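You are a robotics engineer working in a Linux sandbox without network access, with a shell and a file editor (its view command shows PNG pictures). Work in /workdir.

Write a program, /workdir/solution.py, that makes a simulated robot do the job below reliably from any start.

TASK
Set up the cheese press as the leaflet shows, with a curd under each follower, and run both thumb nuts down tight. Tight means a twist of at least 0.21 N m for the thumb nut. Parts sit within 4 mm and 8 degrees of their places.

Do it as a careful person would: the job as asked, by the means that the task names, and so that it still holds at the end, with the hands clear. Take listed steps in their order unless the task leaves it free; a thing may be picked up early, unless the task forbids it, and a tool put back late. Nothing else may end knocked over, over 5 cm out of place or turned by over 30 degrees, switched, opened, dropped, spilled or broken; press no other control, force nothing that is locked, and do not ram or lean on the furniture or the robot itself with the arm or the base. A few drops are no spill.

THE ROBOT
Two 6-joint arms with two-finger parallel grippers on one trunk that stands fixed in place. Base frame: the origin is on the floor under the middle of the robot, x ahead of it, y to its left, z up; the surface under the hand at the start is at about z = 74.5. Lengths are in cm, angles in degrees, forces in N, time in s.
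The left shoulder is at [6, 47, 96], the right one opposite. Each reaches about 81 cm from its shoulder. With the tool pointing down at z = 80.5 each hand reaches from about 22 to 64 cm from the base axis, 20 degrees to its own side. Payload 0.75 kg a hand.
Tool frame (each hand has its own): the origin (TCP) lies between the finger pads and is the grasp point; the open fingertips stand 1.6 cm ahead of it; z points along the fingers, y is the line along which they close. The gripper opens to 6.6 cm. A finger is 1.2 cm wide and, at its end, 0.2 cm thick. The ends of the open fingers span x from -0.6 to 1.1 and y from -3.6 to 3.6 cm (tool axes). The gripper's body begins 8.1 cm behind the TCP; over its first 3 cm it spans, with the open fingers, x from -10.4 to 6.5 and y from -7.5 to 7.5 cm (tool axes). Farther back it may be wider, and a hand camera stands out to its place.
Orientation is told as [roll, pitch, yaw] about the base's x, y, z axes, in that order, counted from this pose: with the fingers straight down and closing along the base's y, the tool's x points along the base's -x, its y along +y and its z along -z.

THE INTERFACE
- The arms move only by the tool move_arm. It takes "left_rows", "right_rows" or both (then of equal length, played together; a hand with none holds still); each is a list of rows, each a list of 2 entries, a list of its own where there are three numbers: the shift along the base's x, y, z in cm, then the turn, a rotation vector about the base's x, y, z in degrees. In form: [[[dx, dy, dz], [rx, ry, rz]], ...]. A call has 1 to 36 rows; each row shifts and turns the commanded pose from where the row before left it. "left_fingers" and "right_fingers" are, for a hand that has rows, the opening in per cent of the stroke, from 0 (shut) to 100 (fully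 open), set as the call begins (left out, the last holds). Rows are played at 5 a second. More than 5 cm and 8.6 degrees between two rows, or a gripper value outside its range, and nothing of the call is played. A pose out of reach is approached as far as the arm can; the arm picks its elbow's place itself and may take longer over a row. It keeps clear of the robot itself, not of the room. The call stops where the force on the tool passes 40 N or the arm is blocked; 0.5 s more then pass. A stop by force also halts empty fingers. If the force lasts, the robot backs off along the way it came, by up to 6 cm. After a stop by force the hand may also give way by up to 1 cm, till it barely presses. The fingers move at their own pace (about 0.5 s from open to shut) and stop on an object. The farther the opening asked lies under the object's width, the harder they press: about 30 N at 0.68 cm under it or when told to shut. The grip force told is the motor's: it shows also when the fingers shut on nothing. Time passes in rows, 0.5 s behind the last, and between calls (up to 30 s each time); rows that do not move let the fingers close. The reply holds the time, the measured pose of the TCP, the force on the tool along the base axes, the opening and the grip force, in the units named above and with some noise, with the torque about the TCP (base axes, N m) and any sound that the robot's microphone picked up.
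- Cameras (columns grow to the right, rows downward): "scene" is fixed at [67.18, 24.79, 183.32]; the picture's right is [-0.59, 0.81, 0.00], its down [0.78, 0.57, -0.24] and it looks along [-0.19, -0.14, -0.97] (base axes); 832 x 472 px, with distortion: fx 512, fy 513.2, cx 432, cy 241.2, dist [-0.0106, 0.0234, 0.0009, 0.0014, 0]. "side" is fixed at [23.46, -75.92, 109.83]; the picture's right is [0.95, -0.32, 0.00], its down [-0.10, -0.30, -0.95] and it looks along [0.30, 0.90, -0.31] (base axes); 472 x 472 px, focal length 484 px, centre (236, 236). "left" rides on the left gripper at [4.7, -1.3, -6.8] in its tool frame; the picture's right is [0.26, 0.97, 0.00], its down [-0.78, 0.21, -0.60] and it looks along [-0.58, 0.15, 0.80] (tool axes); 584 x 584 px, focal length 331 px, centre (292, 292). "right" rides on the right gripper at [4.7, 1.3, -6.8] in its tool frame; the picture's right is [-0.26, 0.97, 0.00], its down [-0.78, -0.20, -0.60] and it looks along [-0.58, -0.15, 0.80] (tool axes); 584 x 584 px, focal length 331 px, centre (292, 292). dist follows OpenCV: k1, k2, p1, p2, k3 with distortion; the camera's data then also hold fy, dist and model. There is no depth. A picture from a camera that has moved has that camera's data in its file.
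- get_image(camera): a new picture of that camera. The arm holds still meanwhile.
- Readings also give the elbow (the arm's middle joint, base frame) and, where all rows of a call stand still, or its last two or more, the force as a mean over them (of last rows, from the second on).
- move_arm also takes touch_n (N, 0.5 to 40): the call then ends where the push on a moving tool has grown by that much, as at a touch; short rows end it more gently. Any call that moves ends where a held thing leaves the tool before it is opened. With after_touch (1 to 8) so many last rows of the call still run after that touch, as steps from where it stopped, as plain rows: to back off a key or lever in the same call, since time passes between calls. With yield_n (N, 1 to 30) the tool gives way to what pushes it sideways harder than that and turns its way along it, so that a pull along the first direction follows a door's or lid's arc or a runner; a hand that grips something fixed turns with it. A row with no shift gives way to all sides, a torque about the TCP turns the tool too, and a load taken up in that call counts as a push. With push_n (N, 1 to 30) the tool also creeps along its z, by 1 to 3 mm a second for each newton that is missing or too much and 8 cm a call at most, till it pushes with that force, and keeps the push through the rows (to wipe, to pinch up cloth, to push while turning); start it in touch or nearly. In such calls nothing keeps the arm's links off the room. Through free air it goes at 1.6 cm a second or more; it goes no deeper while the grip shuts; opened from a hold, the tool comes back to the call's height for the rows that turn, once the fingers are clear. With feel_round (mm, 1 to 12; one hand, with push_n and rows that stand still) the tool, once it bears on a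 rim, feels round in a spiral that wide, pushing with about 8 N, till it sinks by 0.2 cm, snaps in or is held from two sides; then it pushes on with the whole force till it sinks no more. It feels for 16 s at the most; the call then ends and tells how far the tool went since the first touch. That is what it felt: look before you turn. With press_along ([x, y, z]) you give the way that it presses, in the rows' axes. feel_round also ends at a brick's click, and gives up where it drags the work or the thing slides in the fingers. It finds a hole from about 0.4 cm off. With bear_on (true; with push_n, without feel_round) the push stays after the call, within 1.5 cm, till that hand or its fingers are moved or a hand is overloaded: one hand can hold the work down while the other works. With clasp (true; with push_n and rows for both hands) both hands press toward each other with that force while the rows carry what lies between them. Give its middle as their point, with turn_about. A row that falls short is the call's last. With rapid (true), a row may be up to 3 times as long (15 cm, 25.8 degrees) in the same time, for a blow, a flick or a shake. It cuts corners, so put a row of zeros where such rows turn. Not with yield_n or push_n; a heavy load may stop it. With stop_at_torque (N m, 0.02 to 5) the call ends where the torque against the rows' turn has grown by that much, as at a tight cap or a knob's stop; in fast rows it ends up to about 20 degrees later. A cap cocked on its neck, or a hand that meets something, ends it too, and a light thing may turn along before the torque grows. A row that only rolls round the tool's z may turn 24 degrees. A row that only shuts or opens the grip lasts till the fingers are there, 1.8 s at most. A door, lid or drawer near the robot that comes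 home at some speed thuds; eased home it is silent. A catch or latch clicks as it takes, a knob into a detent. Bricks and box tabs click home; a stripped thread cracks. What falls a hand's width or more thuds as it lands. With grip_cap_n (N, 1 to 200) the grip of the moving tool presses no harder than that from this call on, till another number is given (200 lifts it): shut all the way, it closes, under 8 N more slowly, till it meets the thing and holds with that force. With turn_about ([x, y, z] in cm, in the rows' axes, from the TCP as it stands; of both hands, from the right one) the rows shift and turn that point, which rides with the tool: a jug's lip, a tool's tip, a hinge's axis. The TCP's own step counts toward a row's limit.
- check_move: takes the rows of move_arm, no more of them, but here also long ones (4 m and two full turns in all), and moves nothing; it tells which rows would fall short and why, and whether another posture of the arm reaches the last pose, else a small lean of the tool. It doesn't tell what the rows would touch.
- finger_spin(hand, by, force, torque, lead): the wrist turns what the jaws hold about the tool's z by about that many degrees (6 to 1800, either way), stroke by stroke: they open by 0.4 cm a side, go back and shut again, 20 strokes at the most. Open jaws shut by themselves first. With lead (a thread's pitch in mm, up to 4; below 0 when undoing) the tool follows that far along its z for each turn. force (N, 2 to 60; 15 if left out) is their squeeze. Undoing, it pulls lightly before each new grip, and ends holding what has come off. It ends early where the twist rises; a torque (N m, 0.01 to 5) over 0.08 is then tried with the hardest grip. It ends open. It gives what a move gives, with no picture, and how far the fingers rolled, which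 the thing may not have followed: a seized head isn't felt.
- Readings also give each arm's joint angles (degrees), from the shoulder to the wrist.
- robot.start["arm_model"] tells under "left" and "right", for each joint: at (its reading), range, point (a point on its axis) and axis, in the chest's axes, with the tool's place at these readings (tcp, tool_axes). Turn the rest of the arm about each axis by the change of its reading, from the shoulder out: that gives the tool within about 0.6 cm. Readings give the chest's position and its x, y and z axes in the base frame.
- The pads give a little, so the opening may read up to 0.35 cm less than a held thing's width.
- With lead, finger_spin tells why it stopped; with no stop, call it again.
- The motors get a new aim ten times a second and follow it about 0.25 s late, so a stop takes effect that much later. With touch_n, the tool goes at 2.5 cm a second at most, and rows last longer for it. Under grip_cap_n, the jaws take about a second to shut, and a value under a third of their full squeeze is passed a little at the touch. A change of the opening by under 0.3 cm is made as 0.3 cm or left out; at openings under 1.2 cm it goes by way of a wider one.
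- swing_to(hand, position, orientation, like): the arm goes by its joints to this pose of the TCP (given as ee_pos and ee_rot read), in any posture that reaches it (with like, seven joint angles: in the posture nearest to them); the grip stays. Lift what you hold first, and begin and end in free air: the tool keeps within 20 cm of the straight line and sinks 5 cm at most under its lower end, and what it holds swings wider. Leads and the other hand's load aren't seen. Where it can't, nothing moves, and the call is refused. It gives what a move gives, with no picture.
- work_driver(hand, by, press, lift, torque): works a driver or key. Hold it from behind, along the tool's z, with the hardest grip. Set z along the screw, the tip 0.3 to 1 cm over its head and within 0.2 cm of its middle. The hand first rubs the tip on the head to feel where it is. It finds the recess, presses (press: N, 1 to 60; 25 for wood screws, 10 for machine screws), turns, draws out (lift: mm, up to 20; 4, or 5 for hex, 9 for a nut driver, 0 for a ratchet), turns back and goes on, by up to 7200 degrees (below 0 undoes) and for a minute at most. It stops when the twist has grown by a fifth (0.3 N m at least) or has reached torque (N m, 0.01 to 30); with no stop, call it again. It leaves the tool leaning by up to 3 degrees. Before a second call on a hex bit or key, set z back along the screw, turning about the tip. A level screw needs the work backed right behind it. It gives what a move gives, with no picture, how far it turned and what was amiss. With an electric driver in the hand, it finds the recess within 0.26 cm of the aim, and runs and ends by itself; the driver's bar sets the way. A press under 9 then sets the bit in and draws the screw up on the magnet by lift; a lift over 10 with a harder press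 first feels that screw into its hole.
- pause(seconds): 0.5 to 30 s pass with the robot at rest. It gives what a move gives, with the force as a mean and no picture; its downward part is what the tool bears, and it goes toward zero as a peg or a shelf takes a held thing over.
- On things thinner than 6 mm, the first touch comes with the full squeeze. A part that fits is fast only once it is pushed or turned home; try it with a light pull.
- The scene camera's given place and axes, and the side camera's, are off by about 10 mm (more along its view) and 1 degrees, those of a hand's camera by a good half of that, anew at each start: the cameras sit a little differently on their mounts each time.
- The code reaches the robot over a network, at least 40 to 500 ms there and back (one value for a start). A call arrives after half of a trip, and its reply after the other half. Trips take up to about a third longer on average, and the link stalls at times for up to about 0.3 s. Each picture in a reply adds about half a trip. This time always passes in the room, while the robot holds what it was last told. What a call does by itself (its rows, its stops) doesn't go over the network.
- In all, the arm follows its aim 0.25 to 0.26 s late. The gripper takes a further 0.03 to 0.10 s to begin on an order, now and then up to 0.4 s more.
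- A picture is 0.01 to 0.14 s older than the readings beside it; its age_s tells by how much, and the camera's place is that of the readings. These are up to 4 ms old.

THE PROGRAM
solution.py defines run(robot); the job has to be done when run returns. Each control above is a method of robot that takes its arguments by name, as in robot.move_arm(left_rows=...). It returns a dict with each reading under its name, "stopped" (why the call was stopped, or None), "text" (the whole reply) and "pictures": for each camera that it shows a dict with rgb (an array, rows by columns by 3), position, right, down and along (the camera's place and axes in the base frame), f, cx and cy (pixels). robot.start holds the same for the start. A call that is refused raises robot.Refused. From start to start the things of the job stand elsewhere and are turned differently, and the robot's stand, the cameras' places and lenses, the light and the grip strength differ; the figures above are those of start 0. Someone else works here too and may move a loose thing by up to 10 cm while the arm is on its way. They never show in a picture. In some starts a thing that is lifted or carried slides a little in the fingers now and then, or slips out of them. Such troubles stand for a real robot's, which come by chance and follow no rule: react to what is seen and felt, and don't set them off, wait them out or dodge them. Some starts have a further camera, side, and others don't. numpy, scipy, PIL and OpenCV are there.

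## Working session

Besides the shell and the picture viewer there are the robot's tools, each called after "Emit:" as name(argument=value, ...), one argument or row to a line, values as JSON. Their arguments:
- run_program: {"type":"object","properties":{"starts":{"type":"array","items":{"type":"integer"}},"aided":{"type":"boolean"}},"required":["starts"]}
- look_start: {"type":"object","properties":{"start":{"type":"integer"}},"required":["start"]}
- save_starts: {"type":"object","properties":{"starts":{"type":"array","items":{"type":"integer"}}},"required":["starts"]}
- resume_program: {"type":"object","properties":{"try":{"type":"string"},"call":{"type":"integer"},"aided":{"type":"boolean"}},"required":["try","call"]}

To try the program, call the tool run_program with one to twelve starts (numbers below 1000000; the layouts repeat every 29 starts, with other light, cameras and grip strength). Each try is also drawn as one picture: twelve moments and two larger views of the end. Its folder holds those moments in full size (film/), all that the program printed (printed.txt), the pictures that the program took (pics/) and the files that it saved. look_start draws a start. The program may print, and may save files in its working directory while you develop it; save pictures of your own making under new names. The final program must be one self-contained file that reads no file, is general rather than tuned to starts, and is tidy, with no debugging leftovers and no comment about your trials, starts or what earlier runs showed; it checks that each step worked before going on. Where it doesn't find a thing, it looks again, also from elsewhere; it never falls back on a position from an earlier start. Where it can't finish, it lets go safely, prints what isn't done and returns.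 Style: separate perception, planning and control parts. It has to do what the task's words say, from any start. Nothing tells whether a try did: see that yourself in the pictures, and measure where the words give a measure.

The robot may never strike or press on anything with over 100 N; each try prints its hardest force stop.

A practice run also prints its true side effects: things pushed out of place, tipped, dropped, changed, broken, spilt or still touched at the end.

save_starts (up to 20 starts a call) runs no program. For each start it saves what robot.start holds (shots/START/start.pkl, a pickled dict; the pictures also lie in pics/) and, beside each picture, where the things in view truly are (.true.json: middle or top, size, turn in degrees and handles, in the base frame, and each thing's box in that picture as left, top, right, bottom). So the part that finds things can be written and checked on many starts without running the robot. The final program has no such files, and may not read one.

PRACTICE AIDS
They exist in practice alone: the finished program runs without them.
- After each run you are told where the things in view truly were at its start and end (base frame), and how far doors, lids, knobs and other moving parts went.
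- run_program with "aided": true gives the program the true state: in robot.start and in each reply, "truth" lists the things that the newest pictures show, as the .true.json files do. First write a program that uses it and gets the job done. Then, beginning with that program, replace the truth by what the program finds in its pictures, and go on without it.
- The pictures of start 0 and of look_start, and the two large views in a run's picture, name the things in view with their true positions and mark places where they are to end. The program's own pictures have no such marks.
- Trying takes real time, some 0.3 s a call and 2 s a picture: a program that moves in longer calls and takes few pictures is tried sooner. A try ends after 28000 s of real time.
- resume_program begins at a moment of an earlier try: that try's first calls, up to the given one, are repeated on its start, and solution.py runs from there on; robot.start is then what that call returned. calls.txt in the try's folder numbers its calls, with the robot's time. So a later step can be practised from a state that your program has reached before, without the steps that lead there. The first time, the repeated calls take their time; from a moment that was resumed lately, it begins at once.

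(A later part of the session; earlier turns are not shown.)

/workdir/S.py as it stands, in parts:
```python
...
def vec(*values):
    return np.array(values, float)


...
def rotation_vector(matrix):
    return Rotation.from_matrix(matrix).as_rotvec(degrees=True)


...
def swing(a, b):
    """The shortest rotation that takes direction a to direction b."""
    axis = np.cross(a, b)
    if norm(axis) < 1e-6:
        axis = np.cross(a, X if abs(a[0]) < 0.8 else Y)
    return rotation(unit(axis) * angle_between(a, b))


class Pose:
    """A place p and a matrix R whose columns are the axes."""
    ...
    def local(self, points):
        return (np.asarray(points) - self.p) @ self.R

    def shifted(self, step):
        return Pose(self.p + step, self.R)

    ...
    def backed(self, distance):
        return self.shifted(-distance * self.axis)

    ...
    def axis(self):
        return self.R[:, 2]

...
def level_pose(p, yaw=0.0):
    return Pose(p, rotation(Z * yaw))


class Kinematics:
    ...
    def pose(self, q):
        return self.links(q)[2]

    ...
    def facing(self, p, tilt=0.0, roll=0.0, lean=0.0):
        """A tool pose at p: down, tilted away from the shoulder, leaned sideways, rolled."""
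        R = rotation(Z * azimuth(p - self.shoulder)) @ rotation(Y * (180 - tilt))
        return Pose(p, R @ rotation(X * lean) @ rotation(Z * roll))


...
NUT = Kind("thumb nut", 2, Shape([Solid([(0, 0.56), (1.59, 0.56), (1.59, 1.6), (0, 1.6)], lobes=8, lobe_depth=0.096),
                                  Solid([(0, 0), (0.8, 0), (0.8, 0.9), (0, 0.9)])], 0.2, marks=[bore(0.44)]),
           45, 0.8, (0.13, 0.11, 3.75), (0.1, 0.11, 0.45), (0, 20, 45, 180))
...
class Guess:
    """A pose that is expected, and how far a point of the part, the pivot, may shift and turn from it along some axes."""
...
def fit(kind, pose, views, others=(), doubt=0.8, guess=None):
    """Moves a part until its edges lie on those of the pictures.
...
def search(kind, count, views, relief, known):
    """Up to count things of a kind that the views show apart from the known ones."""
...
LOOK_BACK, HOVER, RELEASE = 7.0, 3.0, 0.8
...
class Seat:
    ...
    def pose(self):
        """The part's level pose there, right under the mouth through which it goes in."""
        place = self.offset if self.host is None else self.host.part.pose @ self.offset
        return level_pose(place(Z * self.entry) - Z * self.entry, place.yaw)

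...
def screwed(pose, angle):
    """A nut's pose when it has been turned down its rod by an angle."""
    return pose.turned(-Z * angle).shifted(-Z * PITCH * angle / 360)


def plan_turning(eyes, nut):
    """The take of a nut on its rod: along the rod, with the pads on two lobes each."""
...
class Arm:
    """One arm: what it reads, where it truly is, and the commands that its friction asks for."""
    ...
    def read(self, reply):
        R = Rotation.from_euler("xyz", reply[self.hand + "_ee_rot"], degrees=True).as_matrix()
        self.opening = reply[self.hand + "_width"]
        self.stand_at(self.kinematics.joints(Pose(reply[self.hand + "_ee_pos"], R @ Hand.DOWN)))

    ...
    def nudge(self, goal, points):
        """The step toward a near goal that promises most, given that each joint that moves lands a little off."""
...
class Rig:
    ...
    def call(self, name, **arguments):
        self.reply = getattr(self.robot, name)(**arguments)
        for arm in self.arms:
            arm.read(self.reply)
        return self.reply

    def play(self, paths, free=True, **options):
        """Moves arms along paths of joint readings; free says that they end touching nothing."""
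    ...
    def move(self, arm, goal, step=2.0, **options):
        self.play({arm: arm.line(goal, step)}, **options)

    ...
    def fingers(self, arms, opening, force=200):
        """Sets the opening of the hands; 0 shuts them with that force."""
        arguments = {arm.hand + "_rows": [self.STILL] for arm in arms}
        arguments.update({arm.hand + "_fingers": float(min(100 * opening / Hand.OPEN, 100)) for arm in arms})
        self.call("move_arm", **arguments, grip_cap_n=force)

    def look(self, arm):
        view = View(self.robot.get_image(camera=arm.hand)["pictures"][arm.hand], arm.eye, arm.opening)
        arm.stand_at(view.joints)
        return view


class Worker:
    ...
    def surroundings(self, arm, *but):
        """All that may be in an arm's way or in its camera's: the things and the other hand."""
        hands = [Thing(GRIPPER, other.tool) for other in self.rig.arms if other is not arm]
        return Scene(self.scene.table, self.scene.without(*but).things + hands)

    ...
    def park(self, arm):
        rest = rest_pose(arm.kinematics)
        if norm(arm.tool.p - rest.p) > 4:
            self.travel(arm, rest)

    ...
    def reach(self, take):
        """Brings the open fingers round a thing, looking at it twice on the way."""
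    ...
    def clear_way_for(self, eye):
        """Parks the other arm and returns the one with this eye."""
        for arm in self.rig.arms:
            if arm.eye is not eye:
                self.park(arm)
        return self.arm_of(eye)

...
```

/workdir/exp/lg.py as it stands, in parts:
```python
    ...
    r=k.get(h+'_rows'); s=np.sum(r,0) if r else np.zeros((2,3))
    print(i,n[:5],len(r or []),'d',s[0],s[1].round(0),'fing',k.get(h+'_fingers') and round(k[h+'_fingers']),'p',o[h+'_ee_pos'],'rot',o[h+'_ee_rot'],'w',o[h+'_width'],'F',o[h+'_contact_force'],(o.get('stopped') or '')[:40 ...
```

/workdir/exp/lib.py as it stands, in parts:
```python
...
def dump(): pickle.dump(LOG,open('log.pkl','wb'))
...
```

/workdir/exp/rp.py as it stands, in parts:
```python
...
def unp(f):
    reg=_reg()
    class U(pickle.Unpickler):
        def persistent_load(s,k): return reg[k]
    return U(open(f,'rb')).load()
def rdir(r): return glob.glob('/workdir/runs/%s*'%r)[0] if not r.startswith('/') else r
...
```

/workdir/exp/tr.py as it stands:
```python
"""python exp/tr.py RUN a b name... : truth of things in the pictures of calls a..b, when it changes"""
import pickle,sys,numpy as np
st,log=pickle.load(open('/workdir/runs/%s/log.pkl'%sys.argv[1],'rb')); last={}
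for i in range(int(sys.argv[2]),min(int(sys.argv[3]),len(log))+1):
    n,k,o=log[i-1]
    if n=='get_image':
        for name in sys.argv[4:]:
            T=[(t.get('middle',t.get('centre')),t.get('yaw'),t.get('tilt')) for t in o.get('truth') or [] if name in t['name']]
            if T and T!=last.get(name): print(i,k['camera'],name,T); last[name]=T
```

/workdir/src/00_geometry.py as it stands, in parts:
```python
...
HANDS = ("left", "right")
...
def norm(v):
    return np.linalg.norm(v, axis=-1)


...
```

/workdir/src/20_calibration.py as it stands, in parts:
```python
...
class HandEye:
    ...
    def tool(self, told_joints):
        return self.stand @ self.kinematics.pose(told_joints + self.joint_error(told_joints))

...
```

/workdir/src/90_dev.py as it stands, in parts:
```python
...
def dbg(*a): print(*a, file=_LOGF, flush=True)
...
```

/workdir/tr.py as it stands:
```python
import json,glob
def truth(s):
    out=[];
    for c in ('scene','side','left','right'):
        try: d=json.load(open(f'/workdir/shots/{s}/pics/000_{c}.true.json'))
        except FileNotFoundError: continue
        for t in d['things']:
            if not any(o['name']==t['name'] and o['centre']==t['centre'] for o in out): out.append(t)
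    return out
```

```bash
cd /workdir && export OMP_NUM_THREADS=1; python - <<'E'
import sys,re,glob,collections; sys.path.insert(0,'exp')
from rp import *
np.set_printoptions(precision=2,suppress=True,linewidth=200)
P=unp(rdir('028_start15')+'/plays.pkl')
for hand,free,load,before,path,aim,after,n in P:
    if 320<=n<=327: print(n,'want',path[-1]-before,'got',after-before,'lead',aim-path[-1])
st=collections.defaultdict(list)
for d in sorted(glob.glob('runs/028_*')):
    L=open(d+'/dev.txt').read().split('\n'); kind=None
    for i,l in enumerate(L):
        m=re.search(r'\] PUT (\S+)',l)
        if m: kind=m.group(1)
        if 'REACH' in l or 'TIGHTEN' in l: kind=None
        m=re.search(r'settle \w+: (\d+) calls, miss [\d.]+ -> ([\d.]+)',l)
        if m and kind:
            k=0; j=i+1
            while 'rows 4 free False' in L[j] or 'stopped: None' in L[j]: k+='rows 4' in L[j]; j+=1
            again=any('fit#' in x and kind in x and 'n1' in x for x in L[j:j+3]) and not any('PUT off' in x for x in L[j:j+6])
            st[kind].append('%s/%.2f/%d%s'%(m.group(1),float(m.group(2)),k,'X' if again else ''))
for k,v in st.items(): print(k,' '.join(v))
E
```

```text
320 want [ 0.03 -0.23  1.46  0.09 -1.23  0.33] got [ 0.12 -0.45  1.39  0.12 -1.    0.47] lead [ 0.45 -2.87  0.17  0.11  0.12  0.41]
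321 want [ 0.    0.28  0.   -0.22 -0.13  0.  ] got [ 0.02  0.67 -0.12 -0.21  0.01  0.06] lead [ 0.23 -0.44 -0.11 -0.21  0.    0.34]
322 want [ 0.   -0.31  0.    0.    0.    0.  ] got [-0.03 -0.44  0.12 -0.12 -0.28 -0.07] lead [ 0.21 -2.88 -0.11 -0.1   0.04  0.34]
323 want [0.   0.   0.   0.12 0.14 0.  ] got [ 0.01 -0.02  0.03 -0.   -0.01  0.01] lead [ 0.24 -1.91 -0.23  0.1   0.33  0.34]
324 want [ 0.    0.    0.    0.    0.   -0.81] got [ 0.01 -0.01 -0.01 -0.1   0.   -0.18] lead [ 0.23 -1.89 -0.26  0.06  0.25  0.35]
325 want [0.   0.   0.   0.19 0.13 0.  ] got [-0.02  0.01 -0.13  0.41  0.48 -0.4 ] lead [ 0.22 -1.88 -0.25  0.22  0.48  0.08]
326 want [ 0.    0.13  0.   -0.16 -0.23  0.  ] got [ 0.05  0.08  0.   -0.31 -0.58 -0.18] lead [ 0.24 -0.6  -0.12 -0.27 -0.24  0.11]
327 want [0.   2.29 0.   0.   0.   0.  ] got [-0.01  0.94 -0.55 -0.04  0.46 -0.32] lead [ 0.2  -0.55 -0.12  0.02  0.23  0.11]
whey 5/0.04/1 3/0.04/2 3/0.04/2 1/0.05/3X 1/0.03/3X 6/0.10/3X 4/0.05/3 6/0.06/1 6/0.11/1 6/0.02/1 3/0.04/1 6/0.04/1 3/0.02/1 0/0.05/1 5/0.04/2
mold 6/0.06/1 4/0.04/1 6/0.02/1 1/0.05/1 2/0.02/1 0/0.02/1 1/0.04/2 4/0.03/1 2/0.04/1 1/0.02/1 2/0.03/1 3/0.04/1 3/0.04/1 1/0.01/1 4/0.04/1 0/0.05/1 3/0.04/1 6/0.07/1 1/0.05/1 2/0.03/1 6/0.07/1 6/0.07/1
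curd 3/0.04/1 3/0.02/1 0/0.05/1 2/0.04/1 0/0.01/1 4/0.04/1 5/0.05/1 0/0.04/1 6/0.04/1 4/0.05/1 4/0.05/1 1/0.04/1 6/0.07/1 6/0.15/1 1/0.05/1 1/0.04/1 2/0.02/1 6/0.17/1 6/0.17/1 3/0.04/1 1/0.05/1 1/0.05/1
follower 5/0.03/1 2/0.03/1 2/0.02/1 5/0.04/1 6/0.12/1 6/0.12/1 6/0.17/1 0/0.03/1 1/0.05/1 1/0.01/1 1/0.04/1 1/0.03/1 0/0.04/1 4/0.05/1 1/0.05/1 5/0.02/1 2/0.04/1 1/0.02/1 6/0.22/1 1/0.05/1 3/0.05/1 0/0.05/1
bar 6/0.06/1 4/0.03/1 1/0.04/1 0/0.03/1 6/0.10/1 3/0.05/1 2/0.05/1 0/0.03/1 2/0.06/1 2/0.03/1
spring 6/0.13/1 2/0.05/1 3/0.03/1 6/0.01/1 1/0.04/1 1/0.04/1 6/0.12/1 2/0.04/1 3/0.04/1 4/0.04/1 6/0.10/1 6/0.14/3 3/0.04/1 1/0.03/1 6/0.18/1 1/0.05/1 6/0.05/1 6/0.06/1 6/0.18/1 1/0.04/1
thumb 1/0.03/1 4/0.05/1 4/0.03/1 0/0.05/2 3/0.03/1 0/0.03/1 2/0.04/1 6/0.13/1 4/0.03/1 2/0.02/1 2/0.04/1 4/0.03/1 2/0.05/1 3/0.03/1 0/0.03/1 6/0.07/1 0/0.04/1
```

```bash
cd /workdir && export OMP_NUM_THREADS=1; python - <<'E'
import sys,re,glob,collections; sys.path.insert(0,'exp')
from rp import *
np.set_printoptions(precision=0,suppress=True,linewidth=220)
for r in ('028_start10','028_start15','028_start8'):
    P=unp(rdir(r)+'/plays.pkl'); job=unp(rdir(r)+'/ck_41.pkl'); eyes=dict(zip(HANDS,job.rig.eyes))
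    for hand,free,load,before,path,aim,after,n in P:
        if load and len(path)>14:
            z=np.array([eyes[hand].tool(q).p for q in [before]+path])
            d=np.r_[0,np.cumsum(norm(np.diff(z[:,:2],axis=0)))]
            print(r[-2:],n,hand[0],'len %.0f'%d[-1],'z0 %.0f'%z[0,2],np.interp([.05,.25,.5,.75,.95],d/d[-1],z[:,2]),'z1 %.0f'%z[-1,2])
E
sed -n '/^class Hand/,/^class Kinematics/p' src/00_geometry.py src/10_shapes.py src/20_calibration.py | head -60
```

```text
10 82 l len 58 z0 80 [95. 95. 91. 87. 84.] z1 83
10 108 l len 49 z0 83 [88. 88. 89. 90. 91.] z1 87
10 137 l len 58 z0 83 [91. 92. 93. 94. 95.] z1 87
10 167 r len 31 z0 82 [83. 86. 90. 94. 98.] z1 90
10 199 r len 31 z0 81 [86. 87. 88. 89. 90.] z1 90
10 224 r len 23 z0 81 [86. 87. 90. 92. 93.] z1 90
10 251 r len 24 z0 80 [92. 98. 97. 96. 94.] z1 90
10 278 r len 45 z0 80 [85. 88. 91. 94. 96.] z1 97
10 307 l len 40 z0 81 [85. 88. 91. 94. 97.] z1 98
10 336 l len 29 z0 80 [81. 85. 89. 94. 97.] z1 98
10 363 r len 34 z0 80 [81. 84. 89. 93. 96.] z1 97
10 388 r len 26 z0 79 [92. 90. 88. 88. 88.] z1 80
10 408 l len 16 z0 79 [84. 89. 93. 95. 97.] z1 97
15 83 l len 45 z0 80 [ 81.  85.  91.  96. 101.] z1 83
15 111 l len 52 z0 83 [91. 92. 92. 91. 91.] z1 87
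15 135 l len 52 z0 83 [ 88.  92.  97. 102. 101.] z1 87
15 163 r len 32 z0 82 [90. 90. 90. 90. 90.] z1 90
15 193 r len 48 z0 82 [86. 87. 88. 89. 90.] z1 90
15 216 r len 33 z0 81 [86. 87. 90. 92. 94.] z1 90
15 238 r len 29 z0 81 [86. 87. 90. 92. 93.] z1 90
15 261 r len 48 z0 80 [ 85.  88.  92.  96. 100.] z1 97
15 287 l len 37 z0 80 [84. 86. 90. 93. 97.] z1 98
15 316 l len 17 z0 80 [85. 91. 98. 99. 98.] z1 98
t8 88 l len 58 z0 79 [92. 90. 88. 85. 84.] z1 83
t8 111 l len 46 z0 83 [ 84.  89.  95. 100. 104.] z1 87
t8 136 l len 41 z0 84 [88. 89. 90. 90. 91.] z1 87
t8 163 r len 39 z0 82 [87. 87. 88. 89. 90.] z1 90
t8 194 r len 30 z0 82 [83. 86. 90. 94. 98.] z1 90
t8 221 r len 23 z0 81 [89. 89. 89. 90. 90.] z1 90
t8 249 r len 28 z0 81 [82. 85. 89. 94. 97.] z1 90
t8 273 r len 45 z0 81 [85. 88. 91. 94. 96.] z1 97
t8 299 l len 20 z0 80 [81. 84. 89. 93. 96.] z1 97
t8 328 l len 36 z0 80 [81. 84. 89. 93. 97.] z1 98
t8 359 r len 50 z0 80 [88. 87. 87. 88. 88.] z1 80
t8 401 r len 14 z0 80 [80. 81. 83. 85. 88.] z1 81
t8 418 r len 29 z0 80 [81. 84. 89. 93. 96.] z1 97
t8 711 r len 1 z0 95 [95. 96. 96. 97. 97.] z1 97
class Hand:
    """The gripper in the tool frame: two wedge fingers, the rail with its cameras, the wrist."""

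    TIP, PAD_X, OPEN = 1.6, 0.3, 6.6
    DOWN = np.diag([-1.0, 1, -1])
    SECTIONS = np.array([(-7.2, -2.4, 2.4, 0.7, 3.4), (-5.3, -3.0, 3.0, 0.55, 3.0), (-2.7, -2.05, 2.05, 0.35, 2.5), (TIP, -0.2, 0.9, 0, 0.2)])
    FINGER = np.array([point for z, x0, x1, y0, y1 in interp1d(SECTIONS[:, 0], SECTIONS, axis=0)(TIP - np.linspace(0, 2.96, 14) ** 2)
                       for point in box_points((x0, y0, z), (x1, y1, z), 0.9)[::2]])
    FINGER_FACES = ConvexHull([(x, y, z) for z, x0, x1, y0, y1 in SECTIONS for x in (x0, x1) for y in (y0, y1)]).equations
    BOXES = np.array([((-3.5, -7.5, -11), (3.5, 7.5, -7.2)), ((3.5, -3, -9.5), (6.5, 3, -6.3)),
                      ((-12.5, -3, -15), (-3.5, 3, -9.3)), ((-4, -4, -22), (4, 4, -11))])
    BODY = np.vstack([box_points(low, high, 1.3) for low, high in BOXES])
    SHAPE = Shape([block(*(high - low)[:2], low[2], high[2], (low + high)[:2] / 2) for low, high in BOXES] + [block(5, 11, -7.2, TIP)], 2)

    @classmethod
    def points(cls, opening):
        """Points all over the hand, and the room that each of them needs."""
        finger = cls.FINGER + Y * opening / 2
        points = np.vstack([finger, finger * (1, -1, 1), cls.BODY])
        return points, np.minimum(0.08 + 0.085 * (cls.TIP - points[:, 2]), 0.75)

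    @classmethod
    def hides(cls, eye, points, opening, margin=0.12):
        """Which points, given in the tool frame, lie behind a finger for this eye."""
        hidden = np.zeros(len(points), bool)
        for side in ENDS:
            mirror, root = vec(1, side, 1), Y * opening / 2
            start, rays = eye * mirror - root, (points - eye) * mirror
            speed = rays @ cls.FINGER_FACES[:, :3].T
            time = (margin - cls.FINGER_FACES @ [*start, 1]) / np.where(np.abs(speed) < 1e-9, 1e-9, speed)
            enter, leave = np.where(speed < 0, time, 0).max(1), np.where(speed >= 0, time, 1).min(1)
            hidden |= np.maximum(enter, 0) < np.minimum(leave, 1)
        return hidden


GRIPPER = Kind("hand", 2, Hand.SHAPE, 360)


# ======================================================================================
# PERCEPTION
# ======================================================================================

def told_camera(picture):
    """The pose of a picture's camera as the robot tells it."""
    axes = np.array([picture["right"], picture["down"], picture["along"]], float).T
    return Pose(picture["position"], Rotation.from_matrix(axes).as_matrix())


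class View:
    """A hand camera's picture. The camera's axes are x right, y down, z along."""

    def __init__(self, picture, eye, opening):
        self.rgb = np.asarray(picture["rgb"])
        self.f = vec(picture["f"], picture.get("fy", picture["f"]))
        self.centre = vec(picture["cx"], picture["cy"]) - 0.5
        self.size = vec(self.rgb.shape[1], self.rgb.shape[0])
        self.lens = np.c_[np.diag([*self.f, 0])[:, :2], [*self.centre, 1]]
        if np.any(picture.get("dist", 0)):
            self.rgb = cv2.undistort(self.rgb, self.lens, np.asarray(picture["dist"], float))
        self.eye, self.opening = eye, opening
```

```bash
cd /workdir && export OMP_NUM_THREADS=1; for d in runs/*; do n=$(grep -c "\] PUT" $d/dev.txt 2>/dev/null); l=$(grep -c "SETBACK.*left the tool" $d/dev.txt 2>/dev/null); [ "${n:-0}" -gt 0 ] && echo -n "${d##*/}:$n/$l "; done; echo; grep -B1 -h "left the tool" runs/*/dev.txt | grep "PUT" | cut -c1-100; python - <<'E'
import re,glob
# load fits with notable slides between the pick and the hover
for d in sorted(glob.glob('runs/02[78]_*')):
    L=open(d+'/dev.txt').read().split('\n')
    for i,l in enumerate(L):
        if re.search(r'\] PUT ',l) and 'RELAY' not in l:
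            for x in L[i+1:i+6]:
                m=re.search(r'fit#\d+ (.*?) +n1 sup ([\d.]+) moved \[(.*?)\] turned \[(.*?)\]',x)
                if m:
                    mv=[float(v) for v in m.group(3).split()]; t=[float(v) for v in m.group(4).split()]
                    if sum(v*v for v in mv)**.5>0.25 or max(map(abs,t[:2]))>3: print(d[5:],m.group(1),m.group(2),mv,t)
                    break
E
```

```text
016_start0:6/0 017_start0:3/0 020_start0:1/0 021_start0:6/0 022_start0:1/0 026_start0:3/0 027_start1:13/0 027_start2:5/0 027_start3:16/0 027_start4:13/0 027_start5:7/0 027_start6:15/2 028_start10:13/0 028_start11:13/0 028_start12:13/0 028_start13:16/0 028_start14:13/0 028_start15:10/0 028_start2:9/0 028_start5:1/1 028_start6:14/0 028_start7:13/0 028_start8:16/0 028_start9:15/0 
[340 725s] PUT follower lean 11 roll 0 p [0.42 0.01 4.19] to [30.04  3.67 81.75]  cost 0.3
[80 202s] PUT whey pan lean 11 roll -4 p [-0.01  4.46  2.16] to [29.13  0.92 77.04]  cost 0.6
027_start5 follower 0.49 [0.02, 0.01, -0.68] [-0.3, -0.8, 0.0]
027_start6 whey pan 0.76 [-0.04, 0.02, 0.33] [-0.0, -4.1, 0.1]
028_start12 whey pan 0.76 [0.0, -0.02, 0.28] [-0.7, -3.3, 0.0]
028_start13 whey pan 0.74 [0.04, 0.03, 0.35] [0.8, -4.9, 1.0]
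028_start7 whey pan 0.73 [-0.1, 0.1, 0.44] [0.5, -3.3, 0.0]
028_start7 thumb nut 0.78 [-0.01, 0.0, -0.17] [-0.3, 3.1, 0.5]
028_start8 curd 0.42 [-0.17, -0.17, 0.24] [-1.2, 1.5, -0.0]
028_start9 curd 0.37 [-0.16, 0.04, 0.22] [0.8, -1.9, -0.0]
```

```bash
cd /workdir && export OMP_NUM_THREADS=1; grep -v "stopped: None" runs/027_start6/dev.txt | grep -E "SETBACK|REACH|PUT |identify.*-> \[|left the" | sed -E 's/ +/ /g' | cut -c1-150 | grep -B3 -A8 "SETBACK.*left the" | head -50; python exp/tr.py 027_start6 335 480 follower | cut -c1-150
```

```text
[50 128s] REACH right base lean 30 roll 0 p [-9.65 0.08 11.56] cost 0.0 tool tilt 30
[72 179s] REACH left whey pan lean 14 roll -10 p [-0.1 4.15 2.12] cost 1.6 tool tilt 14
 !call 90 move_arm t 210.1 stopped: stopped in row 8 (left hand): the held thing left the tool; the commanded pose is now the measured one {'stopped i
[91 211s] SETBACK a move was stopped in row 8 (left hand): the held thing left the tool; the commanded pose is now the measured one
 identify whey pan [61.25 25. 75.5 ] -> [61.12 25.07 76.18] 0.67
[135 321s] REACH left whey pan lean 14 roll -10 p [-0.07 4.13 2.26] cost 1.6 tool tilt 14
[155 352s] PUT whey pan lean 15 roll -10 p [-0.09 4.07 2.55] to [52. 46. 74.5] RELAY cost 0.5
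 PUT off [ 0.58 -0.17 0.05] tilt 0.2
[162 371s] REACH left whey pan lean 5 roll 5 p [-0.3 4.46 2.1 ] cost 0.6 tool tilt 5
[175 393s] PUT whey pan lean 5 roll 5 p [-0.27 4.45 2.13] to [30.39 -0.12 76.91] cost 0.4
 PUT off [-0.06 -0.09 0.08] tilt 0.1
[193 431s] REACH left mold lean 0 roll 0 p [-0.3 2.95 5.9 ] cost 0.0 tool tilt 0
--
[329 704s] REACH right follower lean 15 roll 0 p [0.39 0. 3.51] cost 0.0 tool tilt 2
[340 725s] PUT follower lean 11 roll 0 p [0.42 0.01 4.19] to [30.04 3.67 81.75] cost 0.3
 !call 341 move_arm t 727.9 stopped: stopped in row 6 (right hand): the held thing left the tool; the commanded pose is now the measured one {'stopped
[342 729s] SETBACK a move was stopped in row 6 (right hand): the held thing left the tool; the commanded pose is now the measured one
 identify follower [ 36.75 -27. 74.5 ] -> [ 36.63 -26.92 76.79] 0.66
[388 836s] REACH right follower lean 0 roll 0 p [0.3 0. 3.6] cost 0.1 tool tilt 0
[399 854s] PUT follower lean 0 roll -0 p [0.38 0.02 3.39] to [30.07 3.68 81.78] cost 0.2
 PUT off [ 0.04 -0.11 -0.11] tilt 0.2
[442 936s] REACH right bar lean 5 roll -5 p [0.3 0.09 1.85] cost 0.6 tool tilt 5
[454 962s] PUT bar lean 5 roll -5 p [0.32 0.1 1.93] to [30.36 -0.1 86.2 ] cost 0.4
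 PUT off [ 0.04 -0.03 0.1 ] tilt 0.3
[472 1004s] REACH left spring lean 30 roll 0 p [-0.24 0. 2.72] cost 1.2 tool tilt 30
340 right follower [([30.4, -4.2, 84.0], 31.0, 0), ([37.1, -28.2, 78.8], -7.0, 8)]
348 left follower [([30.4, -4.2, 84.0], 31.0, 0), ([36.2, -27.2, 76.7], -26.0, 0)]
399 right follower [([30.4, -4.2, 84.0], 31.0, 0), ([35.9, -27.4, 78.8], -26.0, 0)]
402 right follower [([30.4, -4.2, 84.0], 31.0, 0), ([29.8, 3.3, 88.7], 139.0, 0)]
404 right follower [([30.4, -4.2, 84.0], 31.0, 0), ([29.9, 3.3, 87.0], 138.0, 0)]
412 right follower [([30.4, -4.2, 84.0], 31.0, 0), ([30.0, 3.6, 86.3], 139.0, 0)]
419 right follower [([30.4, -4.2, 84.0], 31.0, 0), ([30.0, 3.4, 86.4], 139.0, 0)]
429 right follower [([30.4, -4.2, 84.0], 31.0, 0), ([30.0, 3.6, 87.0], 139.0, 1)]
442 right follower [([30.4, -4.2, 84.0], 31.0, 0), ([29.8, 3.4, 84.0], 139.0, 0)]
```

```bash
cd /workdir && export OMP_NUM_THREADS=1; cat build.sh; cat > exp/e30.py <<'E'

def experiment(job):
    w, rig = job.worker, job.rig
    seat = w.seats[-2]; nut = seat.part
    nut.pose = level_pose(nut.pose.p, nut.pose.yaw)
    take = plan_turning(rig.eyes, nut); arm = w.clear_way_for(take.eye); w.reach(take)
    def note(tag):
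        v = rig.look(arm); T = SPY.truth
        n = min((t for t in T if 'nut' in t['name']), key=lambda t: norm(np.subtract(t['centre'], nut.middle)))
        b = [t for t in T if 'base' in t['name']]
        p, s = max((fit(NUT, nut.pose.shifted(vec(a, c, 0)), [v], w.surroundings(arm, nut).things, 0.3, Guess(nut.pose, (0.6, 0.6, 0.15), (1, 1, 12), NUT.shape.middle))
                    for a in (-.5, 0, .5) for c in (-.5, 0, .5)), key=lambda e: e[1])
        dbg("NOTE %-8s true nut %s yaw %s base %s | tool %s axis %s seen nut %s sup %.2f w %.2f F %s" % (tag, n['centre'], n['yaw'], b and (b[0]['centre'], b[0]['yaw'], b[0]['tilt']), arm.tool.p, np.degrees(arm.tool.axis[:2]), p(NUT.shape.middle), s, arm.opening, rig.reply[arm.hand + "_contact_force"]))
        return p, s
    def follow(p):
        nut.pose = p
        goal = Pose(nut.pose.p + take.hold.p, swing(arm.tool.axis, -Z) @ arm.tool.R)
        for _ in range(2):
            if norm(goal.p - arm.tool.p) > 0.2:
                rig.play({arm: [arm.told + arm.nudge(goal, np.zeros((1, 3)))]}, free=False)
    def stroke(force, parts, sign=1):
        if sign > 0: rig.roll(arm, -45 * max(0, np.ceil((arm.told[5] + 270 - Arm.ROLL_END) / 45)), 5.2)
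        note("back")
        rig.fingers([arm], 0, force); rig.call("pause", seconds=0.5); note("shut")
        for k in range(parts):
            rig.roll(arm, sign * 270 / parts, 0, force); nut.pose = screwed(nut.pose, sign * 270 / parts); note("turn%d" % k)
        rig.fingers([arm], 5.2); return note("open")
    for force, parts in ((12, 3), (12, 3), (12, 1), (12, 1), (4, 1), (4, 1), (4, 1)):
        dbg("NOTE ---- force", force)
        p, s = stroke(force, parts)
        if s > 0.25: follow(p)
    rig.move(arm, arm.tool.backed(LOOK_BACK), 1.3)
    w.park(arm)
    import re
    arm = rig.arms[1]; out = []
    for y in (-30, -10, 0, 8, 14, 20):
        for z in (77, 83):
            for tilt in (0, 30):
                for roll in (0, 90, 180, -90):
                    poses = [arm.kinematics.facing(vec(x, y, z), tilt, roll) for x in range(34, 15, -1)]
                    at, rows = arm.command, []
                    for p in poses:
                        rows.append([(p.p - at.p).tolist(), rotation_vector(p.R @ at.R.T).tolist()]); at = p
                    try: text = rig.robot._r.check_move(right_rows=rows)["text"]
                    except Exception as e: text = "ERR " + str(e)
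                    out.append((y, z, tilt, roll, text))
    _pickle.dump(out, open("probe.pkl", "wb"))
E
./build.sh exp/e30.py; echo 028_start12 > resume.txt
```

```text
#!/bin/bash
# ./build.sh            -> final file
# ./build.sh dev        -> final + harness
# ./build.sh exp/x.py   -> library parts + experiment + harness
cd /workdir
LIB=$(ls src/[0-5]*.py)
if [ -z "$1" ]; then cat $LIB src/[6-8]*.py > solution.py
elif [ "$1" = dev ]; then cat $LIB src/[6-8]*.py src/90_dev.py > solution.py
else cat $LIB $(ls src/[6-8]*.py 2>/dev/null) "$1" src/90_dev.py > solution.py; fi
cat $LIB $(ls src/[6-8]*.py 2>/dev/null) > S.py
python -m py_compile solution.py && wc -l solution.py
2282 solution.py
```

Emit:
resume_program(
  try="028_start12",
  call=399,
  aided=true,
)

```text
start 12: the program ran to its end; ended at 888 s after 85 calls; force stops 0; side effects: none; picture: runs/029_start12/film.png
truly, at the start (base frame, cm): cheese press base middle [48.0, 5.3, 83.3], turned 61.0 degrees; whey pan middle [61.0, 34.0, 76.3], turned -90.0 degrees; cheese mold middle [49.1, 41.3, 78.5], turned -69.0 degrees; cheese curd middle [55.7, -16.5, 77.5], turned -94.0 degrees; follower middle [44.0, -16.9, 77.7], turned -3.0 degrees; cheese mold middle [47.7, 32.6, 78.5], turned 94.0 degrees; cheese curd middle [55.0, -25.5, 77.5], turned -94.0 degrees; follower middle [36.4, -20.7, 76.7], turned 78.0 degrees; press bar middle [50.0, -31.2, 76.7], turned 176.0 degrees; press spring middle [68.7, 35.3, 76.0], turned 58.0 degrees; press spring middle [36.0, 23.0, 76.0], turned 168.0 degrees; thumb nut middle [54.2, -38.1, 76.3], turned -122.0 degrees; thumb nut middle [43.9, -38.5, 75.8], turned 140.0 degrees; first cheese press parts board middle [53.5, 34.0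, 75.6], turned -90.0 degrees; second cheese press parts board middle [53.1, -24.8, 75.4], turned -94.0 degrees
truly, at the end (base frame, cm): cheese press base middle [29.1, 3.3, 83.3], turned 85.0 degrees; whey pan middle [29.0, 3.2, 77.8], turned -95.0 degrees; cheese mold middle [28.6, -0.5, 80.4], turned -62.0 degrees; cheese curd middle [29.2, 6.7, 79.8], turned -135.0 degrees; follower middle [29.2, 6.8, 84.0], turned 144.0 degrees; cheese mold middle [29.2, 6.9, 80.4], turned -134.0 degrees; cheese curd middle [28.5, -0.6, 79.8], turned -72.0 degrees; follower middle [28.5, -0.5, 84.0], turned 54.0 degrees; press bar middle [29.0, 3.2, 87.1], turned -95.0 degrees; press spring middle [30.0, 12.9, 89.4], turned -86.0 degrees; press spring middle [28.2, -6.4, 89.4], turned -148.0 degrees; thumb nut middle [28.2, -6.4, 91.9], turned 81.0 degrees; thumb nut middle [29.9, 12.9, 92.5], turned 91.0 degrees; first cheese press parts board middle [53.5, 34.0, 75.6], turned -90.0 degrees; second cheese press parts board middle [53.2, -24.8, 75.4], turned -94.0 degrees
<run_path>.Setback: the right arm has not got where it was sent
```

```bash
cd /workdir; grep NOTE runs/029_start12/dev.txt | sed -E 's/ +/ /g; s/NOTE //; s/true nut //' | cut -c1-200; grep -v "NOTE\|stopped: None\|roll" runs/029_start12/dev.txt | tail -12 | sed -E 's/ +/ /g' | cut -c1-250
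```

```text
---- force 12
back [30.2, -9.4, 92.4] yaw 92.0 base ([29.9, 0.3, 83.3], 92.0, 0) | tool [29.52 -9.61 92.98] axis [ 0.48 -0.7 ] seen nut [29.38 -9.77 92.63] sup 0.57 w 5.21 F [-1.3, -2.5, -1.2]
shut [30.3, -9.3, 92.4] yaw 93.0 base ([29.9, 0.3, 83.3], 92.0, 0) | tool [29.58 -9.73 92.97] axis [ 0.52 -0.98] seen nut [29.41 -9.75 92.61] sup 0.54 w 2.98 F [-1.2, -3.7, 0.7]
turn0 [30.3, -9.3, 92.4] yaw 3.0 base ([29.9, 0.4, 83.3], 92.0, 0) | tool [29.57 -9.86 92.95] axis [ 0.35 -1.12] seen nut [29.56 -9.7 92.55] sup 0.31 w 2.98 F [-2.7, -4.9, -0.2]
turn1 [30.3, -9.3, 92.4] yaw -86.0 base ([29.9, 0.4, 83.3], 92.0, 0) | tool [29.41 -9.77 92.9 ] axis [ 0.29 -1.01] seen nut [29.62 -9.78 92.51] sup 0.69 w 2.98 F [-0.6, -2.1, 0.0]
turn2 [30.2, -9.3, 92.3] yaw -176.0 base ([29.9, 0.3, 83.3], 92.0, 0) | tool [29.37 -9.67 92.87] axis [ 0.29 -0.97] seen nut [29.38 -9.86 92.49] sup 0.32 w 2.98 F [-2.9, -4.3, 0.1]
open [30.3, -9.3, 92.3] yaw -176.0 base ([29.9, 0.3, 83.3], 92.0, 0) | tool [29.38 -9.69 92.89] axis [ 0.28 -1.05] seen nut [29.45 -9.85 92.49] sup 0.41 w 5.17 F [-3.6, -6.1, -3.5]
---- force 12
back [30.3, -9.3, 92.3] yaw -176.0 base ([29.9, 0.3, 83.3], 92.0, 0) | tool [29.5 -9.64 92.92] axis [ 0.38 -0.92] seen nut [29.45 -9.75 92.53] sup 0.56 w 5.17 F [0.5, 0.3, -0.3]
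shut [30.3, -9.3, 92.3] yaw -175.0 base ([29.9, 0.3, 83.3], 92.0, 0) | tool [29.5 -9.72 92.9 ] axis [ 0.26 -1.06] seen nut [29.48 -9.73 92.51] sup 0.49 w 2.98 F [2.6, 3.7, 5.5]
turn0 [30.2, -9.3, 92.3] yaw 95.0 base ([29.9, 0.3, 83.3], 92.0, 0) | tool [29.45 -9.73 92.89] axis [ 0.22 -0.92] seen nut [29.44 -9.72 92.48] sup 0.30 w 2.98 F [0.3, -0.9, 0.5]
turn1 [30.2, -9.4, 92.3] yaw 6.0 base ([29.9, 0.3, 83.3], 92.0, 0) | tool [29.43 -9.8 92.82] axis [ 0.32 -1.11] seen nut [29.47 -9.82 92.42] sup 0.68 w 2.97 F [1.0, -0.6, -0.3]
turn2 [30.2, -9.4, 92.2] yaw -84.0 base ([29.9, 0.3, 83.3], 92.0, 0) | tool [29.38 -9.8 92.77] axis [ 0.16 -1.26] seen nut [29.38 -9.84 92.37] sup 0.33 w 2.98 F [0.8, 0.4, -0.5]
open [30.2, -9.4, 92.2] yaw -84.0 base ([29.9, 0.3, 83.3], 92.0, 0) | tool [29.39 -9.8 92.78] axis [ 0.2 -1.23] seen nut [29.39 -9.82 92.4 ] sup 0.42 w 5.17 F [0.7, 0.4, -0.4]
---- force 12
back [30.2, -9.4, 92.2] yaw -84.0 base ([29.9, 0.3, 83.3], 92.0, 0) | tool [29.47 -9.66 92.89] axis [ 0.23 -0.95] seen nut [29.38 -9.74 92.41] sup 0.54 w 5.17 F [-0.3, 0.3, -0.2]
shut [30.2, -9.4, 92.2] yaw -83.0 base ([29.9, 0.3, 83.3], 92.0, 0) | tool [29.54 -9.75 92.91] axis [ 0.27 -1.05] seen nut [29.41 -9.74 92.42] sup 0.54 w 3.04 F [3.1, 1.6, 3.9]
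turn0 [30.2, -9.3, 92.2] yaw 9.0 base ([29.9, 0.3, 83.3], 92.0, 0) | tool [29.36 -9.71 92.79] axis [ 0.23 -1.03] seen nut [29.38 -9.85 92.29] sup 0.34 w 2.98 F [-1.9, -4.3, 0.4]
open [29.9, -9.4, 92.1] yaw 9.0 base ([29.7, 0.3, 83.3], 91.0, 0) | tool [29.37 -9.68 92.77] axis [ 0.31 -1.07] seen nut [29.1 -9.92 92.26] sup 0.44 w 5.17 F [-3.1, -4.1, -1.8]
---- force 12
back [29.9, -9.4, 92.1] yaw 9.0 base ([29.7, 0.3, 83.3], 91.0, 0) | tool [29.16 -9.94 92.94] axis [-0.48 -1.91] seen nut [29.08 -9.83 92.33] sup 0.57 w 5.17 F [-3.8, -4.6, -2.5]
shut [29.9, -9.5, 92.1] yaw 9.0 base ([29.8, 0.2, 83.3], 91.0, 0) | tool [29.12 -9.84 92.95] axis [-0.53 -1.69] seen nut [29.06 -9.87 92.32] sup 0.57 w 3.09 F [-4.5, -6.3, -0.8]
turn0 [29.9, -9.5, 92.1] yaw 105.0 base ([29.7, 0.2, 83.3], 91.0, 0) | tool [29.11 -9.84 92.9 ] axis [-0.3 -1.83] seen nut [29.1 -9.96 92.16] sup 0.34 w 3.04 F [1.9, 0.9, 0.1]
open [29.9, -9.5, 92.1] yaw 105.0 base ([29.7, 0.2, 83.3], 91.0, 0) | tool [29.07 -9.84 92.91] axis [-0.44 -1.76] seen nut [29.1 -9.95 92.2 ] sup 0.41 w 5.24 F [1.2, 2.9, 0.7]
---- force 4
back [29.9, -9.5, 92.1] yaw 105.0 base ([29.7, 0.2, 83.3], 91.0, 0) | tool [29.18 -9.95 92.63] axis [-0.59 -2.52] seen nut [29.1 -9.85 92.25] sup 0.59 w 5.24 F [1.0, 0.2, 0.2]
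shut [29.9, -9.5, 92.1] yaw 106.0 base ([29.8, 0.2, 83.3], 91.0, 0) | tool [29.13 -9.91 92.63] axis [-0.66 -2.43] seen nut [29.09 -9.89 92.25] sup 0.56 w 2.98 F [-0.2, -0.8, -0.5]
turn0 [29.8, -9.5, 92.0] yaw -161.0 base ([29.7, 0.2, 83.3], 91.0, 0) | tool [29.03 -9.89 92.57] axis [-0.57 -2.6 ] seen nut [ 29.02 -10.01 92.11] sup 0.33 w 2.92 F [-0.5, -0.8, -0.4]
open [28.8, -9.7, 92.0] yaw -163.0 base ([29.2, 0.0, 83.3], 88.0, 0) | tool [29.09 -9.94 92.56] axis [-0.51 -2.75] seen nut [29.22 -9.8 92.1 ] sup 0.10 w 5.22 F [-4.0, -5.9, -4.8]
---- force 4
back [28.8, -9.7, 92.0] yaw -147.0 base ([29.2, 0.0, 83.3], 88.0, 0) | tool [29.11 -9.91 92.58] axis [-0.78 -2.55] seen nut [ 28.99 -10.09 92.1 ] sup 0.12 w 5.22 F [-1.4, 0.0, -0.5]
shut [28.8, -9.7, 92.0] yaw -145.0 base ([29.2, 0.0, 83.3], 88.0, 0) | tool [ 29.27 -10.01 92.61] axis [-0.62 -2.7 ] seen nut [29.48 -9.67 92.09] sup 0.13 w 2.68 F [-0.8, -1.7, -0.4]
turn0 [29.7, -6.4, 92.0] yaw -140.0 base ([29.8, 3.3, 83.3], 89.0, 0) | tool [ 29.44 -10.3 92.7 ] axis [-0.47 -2.84] seen nut [29.13 -9.62 92.01] sup 0.18 w 0.76 F [-0.5, 1.5, 0.3]
open [29.6, -6.2, 92.0] yaw -159.0 base ([29.8, 3.5, 83.3], 89.0, 0) | tool [ 30.06 -11.02 92.85] axis [-0.24 -3.82] seen nut [29.31 -9.91 92.01] sup 0.15 w 5.14 F [-1.0, -8.3, 1.7]
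---- force 4
back [28.4, -6.1, 92.3] yaw -171.0 base ([29.2, 3.6, 83.6], 89.0, 4) | tool [ 30.28 -10.45 92.92] axis [ 0.47 -2.04] seen nut [ 29.33 -10.17 92. ] sup 0.06 w 5.25 F [9.7, 6.5, 7.6]
shut [29.6, -6.2, 91.9] yaw 151.0 base ([29.8, 3.5, 83.3], 89.0, 0) | tool [ 29.66 -10.39 92.74] axis [-0.37 -2.19] seen nut [ 28.61 -10.46 92.01] sup 0.00 w 0.00 F [-0.9, -1.4, -0.5]
turn0 [29.6, -6.2, 91.9] yaw 151.0 base ([29.8, 3.5, 83.3], 89.0, 0) | tool [ 29.4 -10.29 92.92] axis [-0.78 -2.21] seen nut [29.48 -9.86 91.91] sup 0.17 w 0.00 F [0.4, 1.3, 2.0]
open [29.6, -6.2, 91.9] yaw 151.0 base ([29.8, 3.5, 83.3], 89.0, 0) | tool [ 29.41 -10.29 92.89] axis [-0.79 -2.22] seen nut [29.3 -9.89 91.93] sup 0.14 w 5.21 F [1.9, 3.9, 2.6]
 play [10 794s] right rows 5 free False at [29.44 -9.62 92.99] off [0.02 0.08 0.07] F [0.7, 0.0, 0.8]
 play [46 833s] right rows 1 free False at [29.1 -9.98 92.84] off [-0. -0.06 0.06] F [-2.1, -4.7, -2.1]
 play [56 846s] right rows 1 free False at [ 29.11 -10.01 92.57] off [ 0. -0.06 -0.05] F [-5.1, -6.9, -3.7]
 !call 71 move_arm t 867.2 stopped: stopped in row 8 (right hand): the held thing left the tool; the commanded pose is now the 
[85 888s] SETBACK the right arm has not got where it was sent
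Traceback (most recent call last):
 File "solution.py", line 2277, in run
 File "solution.py", line 2161, in experiment
 File "solution.py", line 1676, in move
 File "solution.py", line 1652, in play
<run_path>.Setback: the right arm has not got where it was sent
real s 199 cpu 7 sim 887.5 pics 34
```

```bash
cd /workdir && export OMP_NUM_THREADS=1; cat > exp/e31.py <<'E'

def experiment(job):
    w, rig = job.worker, job.rig
    arm = rig.arms[1]; out = []
    for y in (-30, -10, 0, 8, 14, 20):
        for z in (77, 83):
            for tilt in (0, 30):
                for roll in (0, 90, 150, -90):
                    poses = [arm.kinematics.facing(vec(x, y, z), tilt, roll) for x in range(34, 15, -1)]
                    at, rows = arm.command, []
                    for p in poses:
                        rows.append([(p.p - at.p).tolist(), rotation_vector(p.R @ at.R.T).tolist()]); at = p
                    try: text = rig.robot._r.check_move(right_rows=rows)["text"]
                    except Exception as e: text = "ERR " + str(e)
                    out.append((y, z, tilt, roll, text))
    _pickle.dump(out, open("probe.pkl", "wb"))
    seat = w.seats[-2]; nut = seat.part
    nut.pose = level_pose(nut.pose.p, nut.pose.yaw)
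    take = plan_turning(rig.eyes, nut); arm = w.clear_way_for(take.eye); w.reach(take)
    def true():
        rig.look(arm)
        n = min((t for t in SPY.truth if 'nut' in t['name']), key=lambda t: norm(np.subtract(t['centre'], nut.middle)))
        return vec(*n['centre'])
    last = true(); bias = nut.pose.p - last; home = last.copy()
    def follow(c, height):
        nut.pose = Pose(c + bias, nut.pose.R)
        goal = Pose(nut.pose.p + Z * height + np.clip(home - c, -0.1, 0.1) * (1, 1, 0), swing(arm.tool.axis, -Z) @ arm.tool.R)
        for _ in range(4):
            if norm(goal.p - arm.tool.p) > 0.2:
                rig.play({arm: [arm.told + arm.nudge(goal, np.zeros((1, 3)))]}, free=False)
    rig.roll(arm, -45, 5.2)
    for k in range(4):
        for sign in (1, -1):
            for height, cap in ((1.2, 200), (1.2, 12), (0.5, 200), (0.5, 12)):
                follow(last, height)
                rig.roll(arm, (-124 if sign > 0 else 144) - arm.told[5] if abs((-124 if sign > 0 else 144) - arm.told[5]) > 100 else 0.01, 5.2)
                rig.roll(arm, sign * 270, 0, 12); width = arm.opening; off = arm.tool.local(last + bias)
                rig.fingers([arm], 5.2, cap)
                c = true()
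                dbg("NOTE sign %2d h %.1f cap %3d w %.2f off %s moved %s" % (sign, height, cap, width, off, c - last)); last = c
E
./build.sh exp/e31.py
```

```text
2275 solution.py
```

Emit:
resume_program(
  try="028_start12",
  call=399,
  aided=true,
)

```text
start 12: the program ran to its end; ended at 1090 s after 257 calls; force stops 0; side effects: none; picture: runs/030_start12/film.png
truly, at the start (base frame, cm): cheese press base middle [48.0, 5.3, 83.3], turned 61.0 degrees; whey pan middle [61.0, 34.0, 76.3], turned -90.0 degrees; cheese mold middle [49.1, 41.3, 78.5], turned -69.0 degrees; cheese curd middle [55.7, -16.5, 77.5], turned -94.0 degrees; follower middle [44.0, -16.9, 77.7], turned -3.0 degrees; cheese mold middle [47.7, 32.6, 78.5], turned 94.0 degrees; cheese curd middle [55.0, -25.5, 77.5], turned -94.0 degrees; follower middle [36.4, -20.7, 76.7], turned 78.0 degrees; press bar middle [50.0, -31.2, 76.7], turned 176.0 degrees; press spring middle [68.7, 35.3, 76.0], turned 58.0 degrees; press spring middle [36.0, 23.0, 76.0], turned 168.0 degrees; thumb nut middle [54.2, -38.1, 76.3], turned -122.0 degrees; thumb nut middle [43.9, -38.5, 75.8], turned 140.0 degrees; first cheese press parts board middle [53.5, 34.0, 75.6], turned -90.0 degrees; second cheese press parts board middle [53.1, -24.8, 75.4], turned -94.0 degrees
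truly, at the end (base frame, cm): cheese press base middle [30.5, -0.3, 83.3], turned 94.0 degrees; whey pan middle [30.4, -0.3, 77.8], turned -86.0 degrees; cheese mold middle [30.6, -4.0, 80.4], turned -54.0 degrees; follower middle [30.0, 3.2, 84.0], turned 152.0 degrees; cheese mold middle [30.1, 3.3, 80.4], turned -125.0 degrees; follower middle [30.6, -4.1, 84.0], turned 63.0 degrees; press bar middle [30.4, -0.3, 87.1], turned -85.0 degrees; press spring middle [29.7, 9.3, 89.4], turned -77.0 degrees; press spring middle [31.2, -9.9, 89.4], turned -139.0 degrees; thumb nut middle [31.2, -10.0, 92.4], turned 106.0 degrees; thumb nut middle [29.7, 9.4, 92.5], turned 100.0 degrees; second cheese press parts board middle [53.2, -24.8, 75.4], turned -94.0 degrees; first cheese press parts board middle [53.5, 34.0, 75.6], turned -90.0 degrees
```

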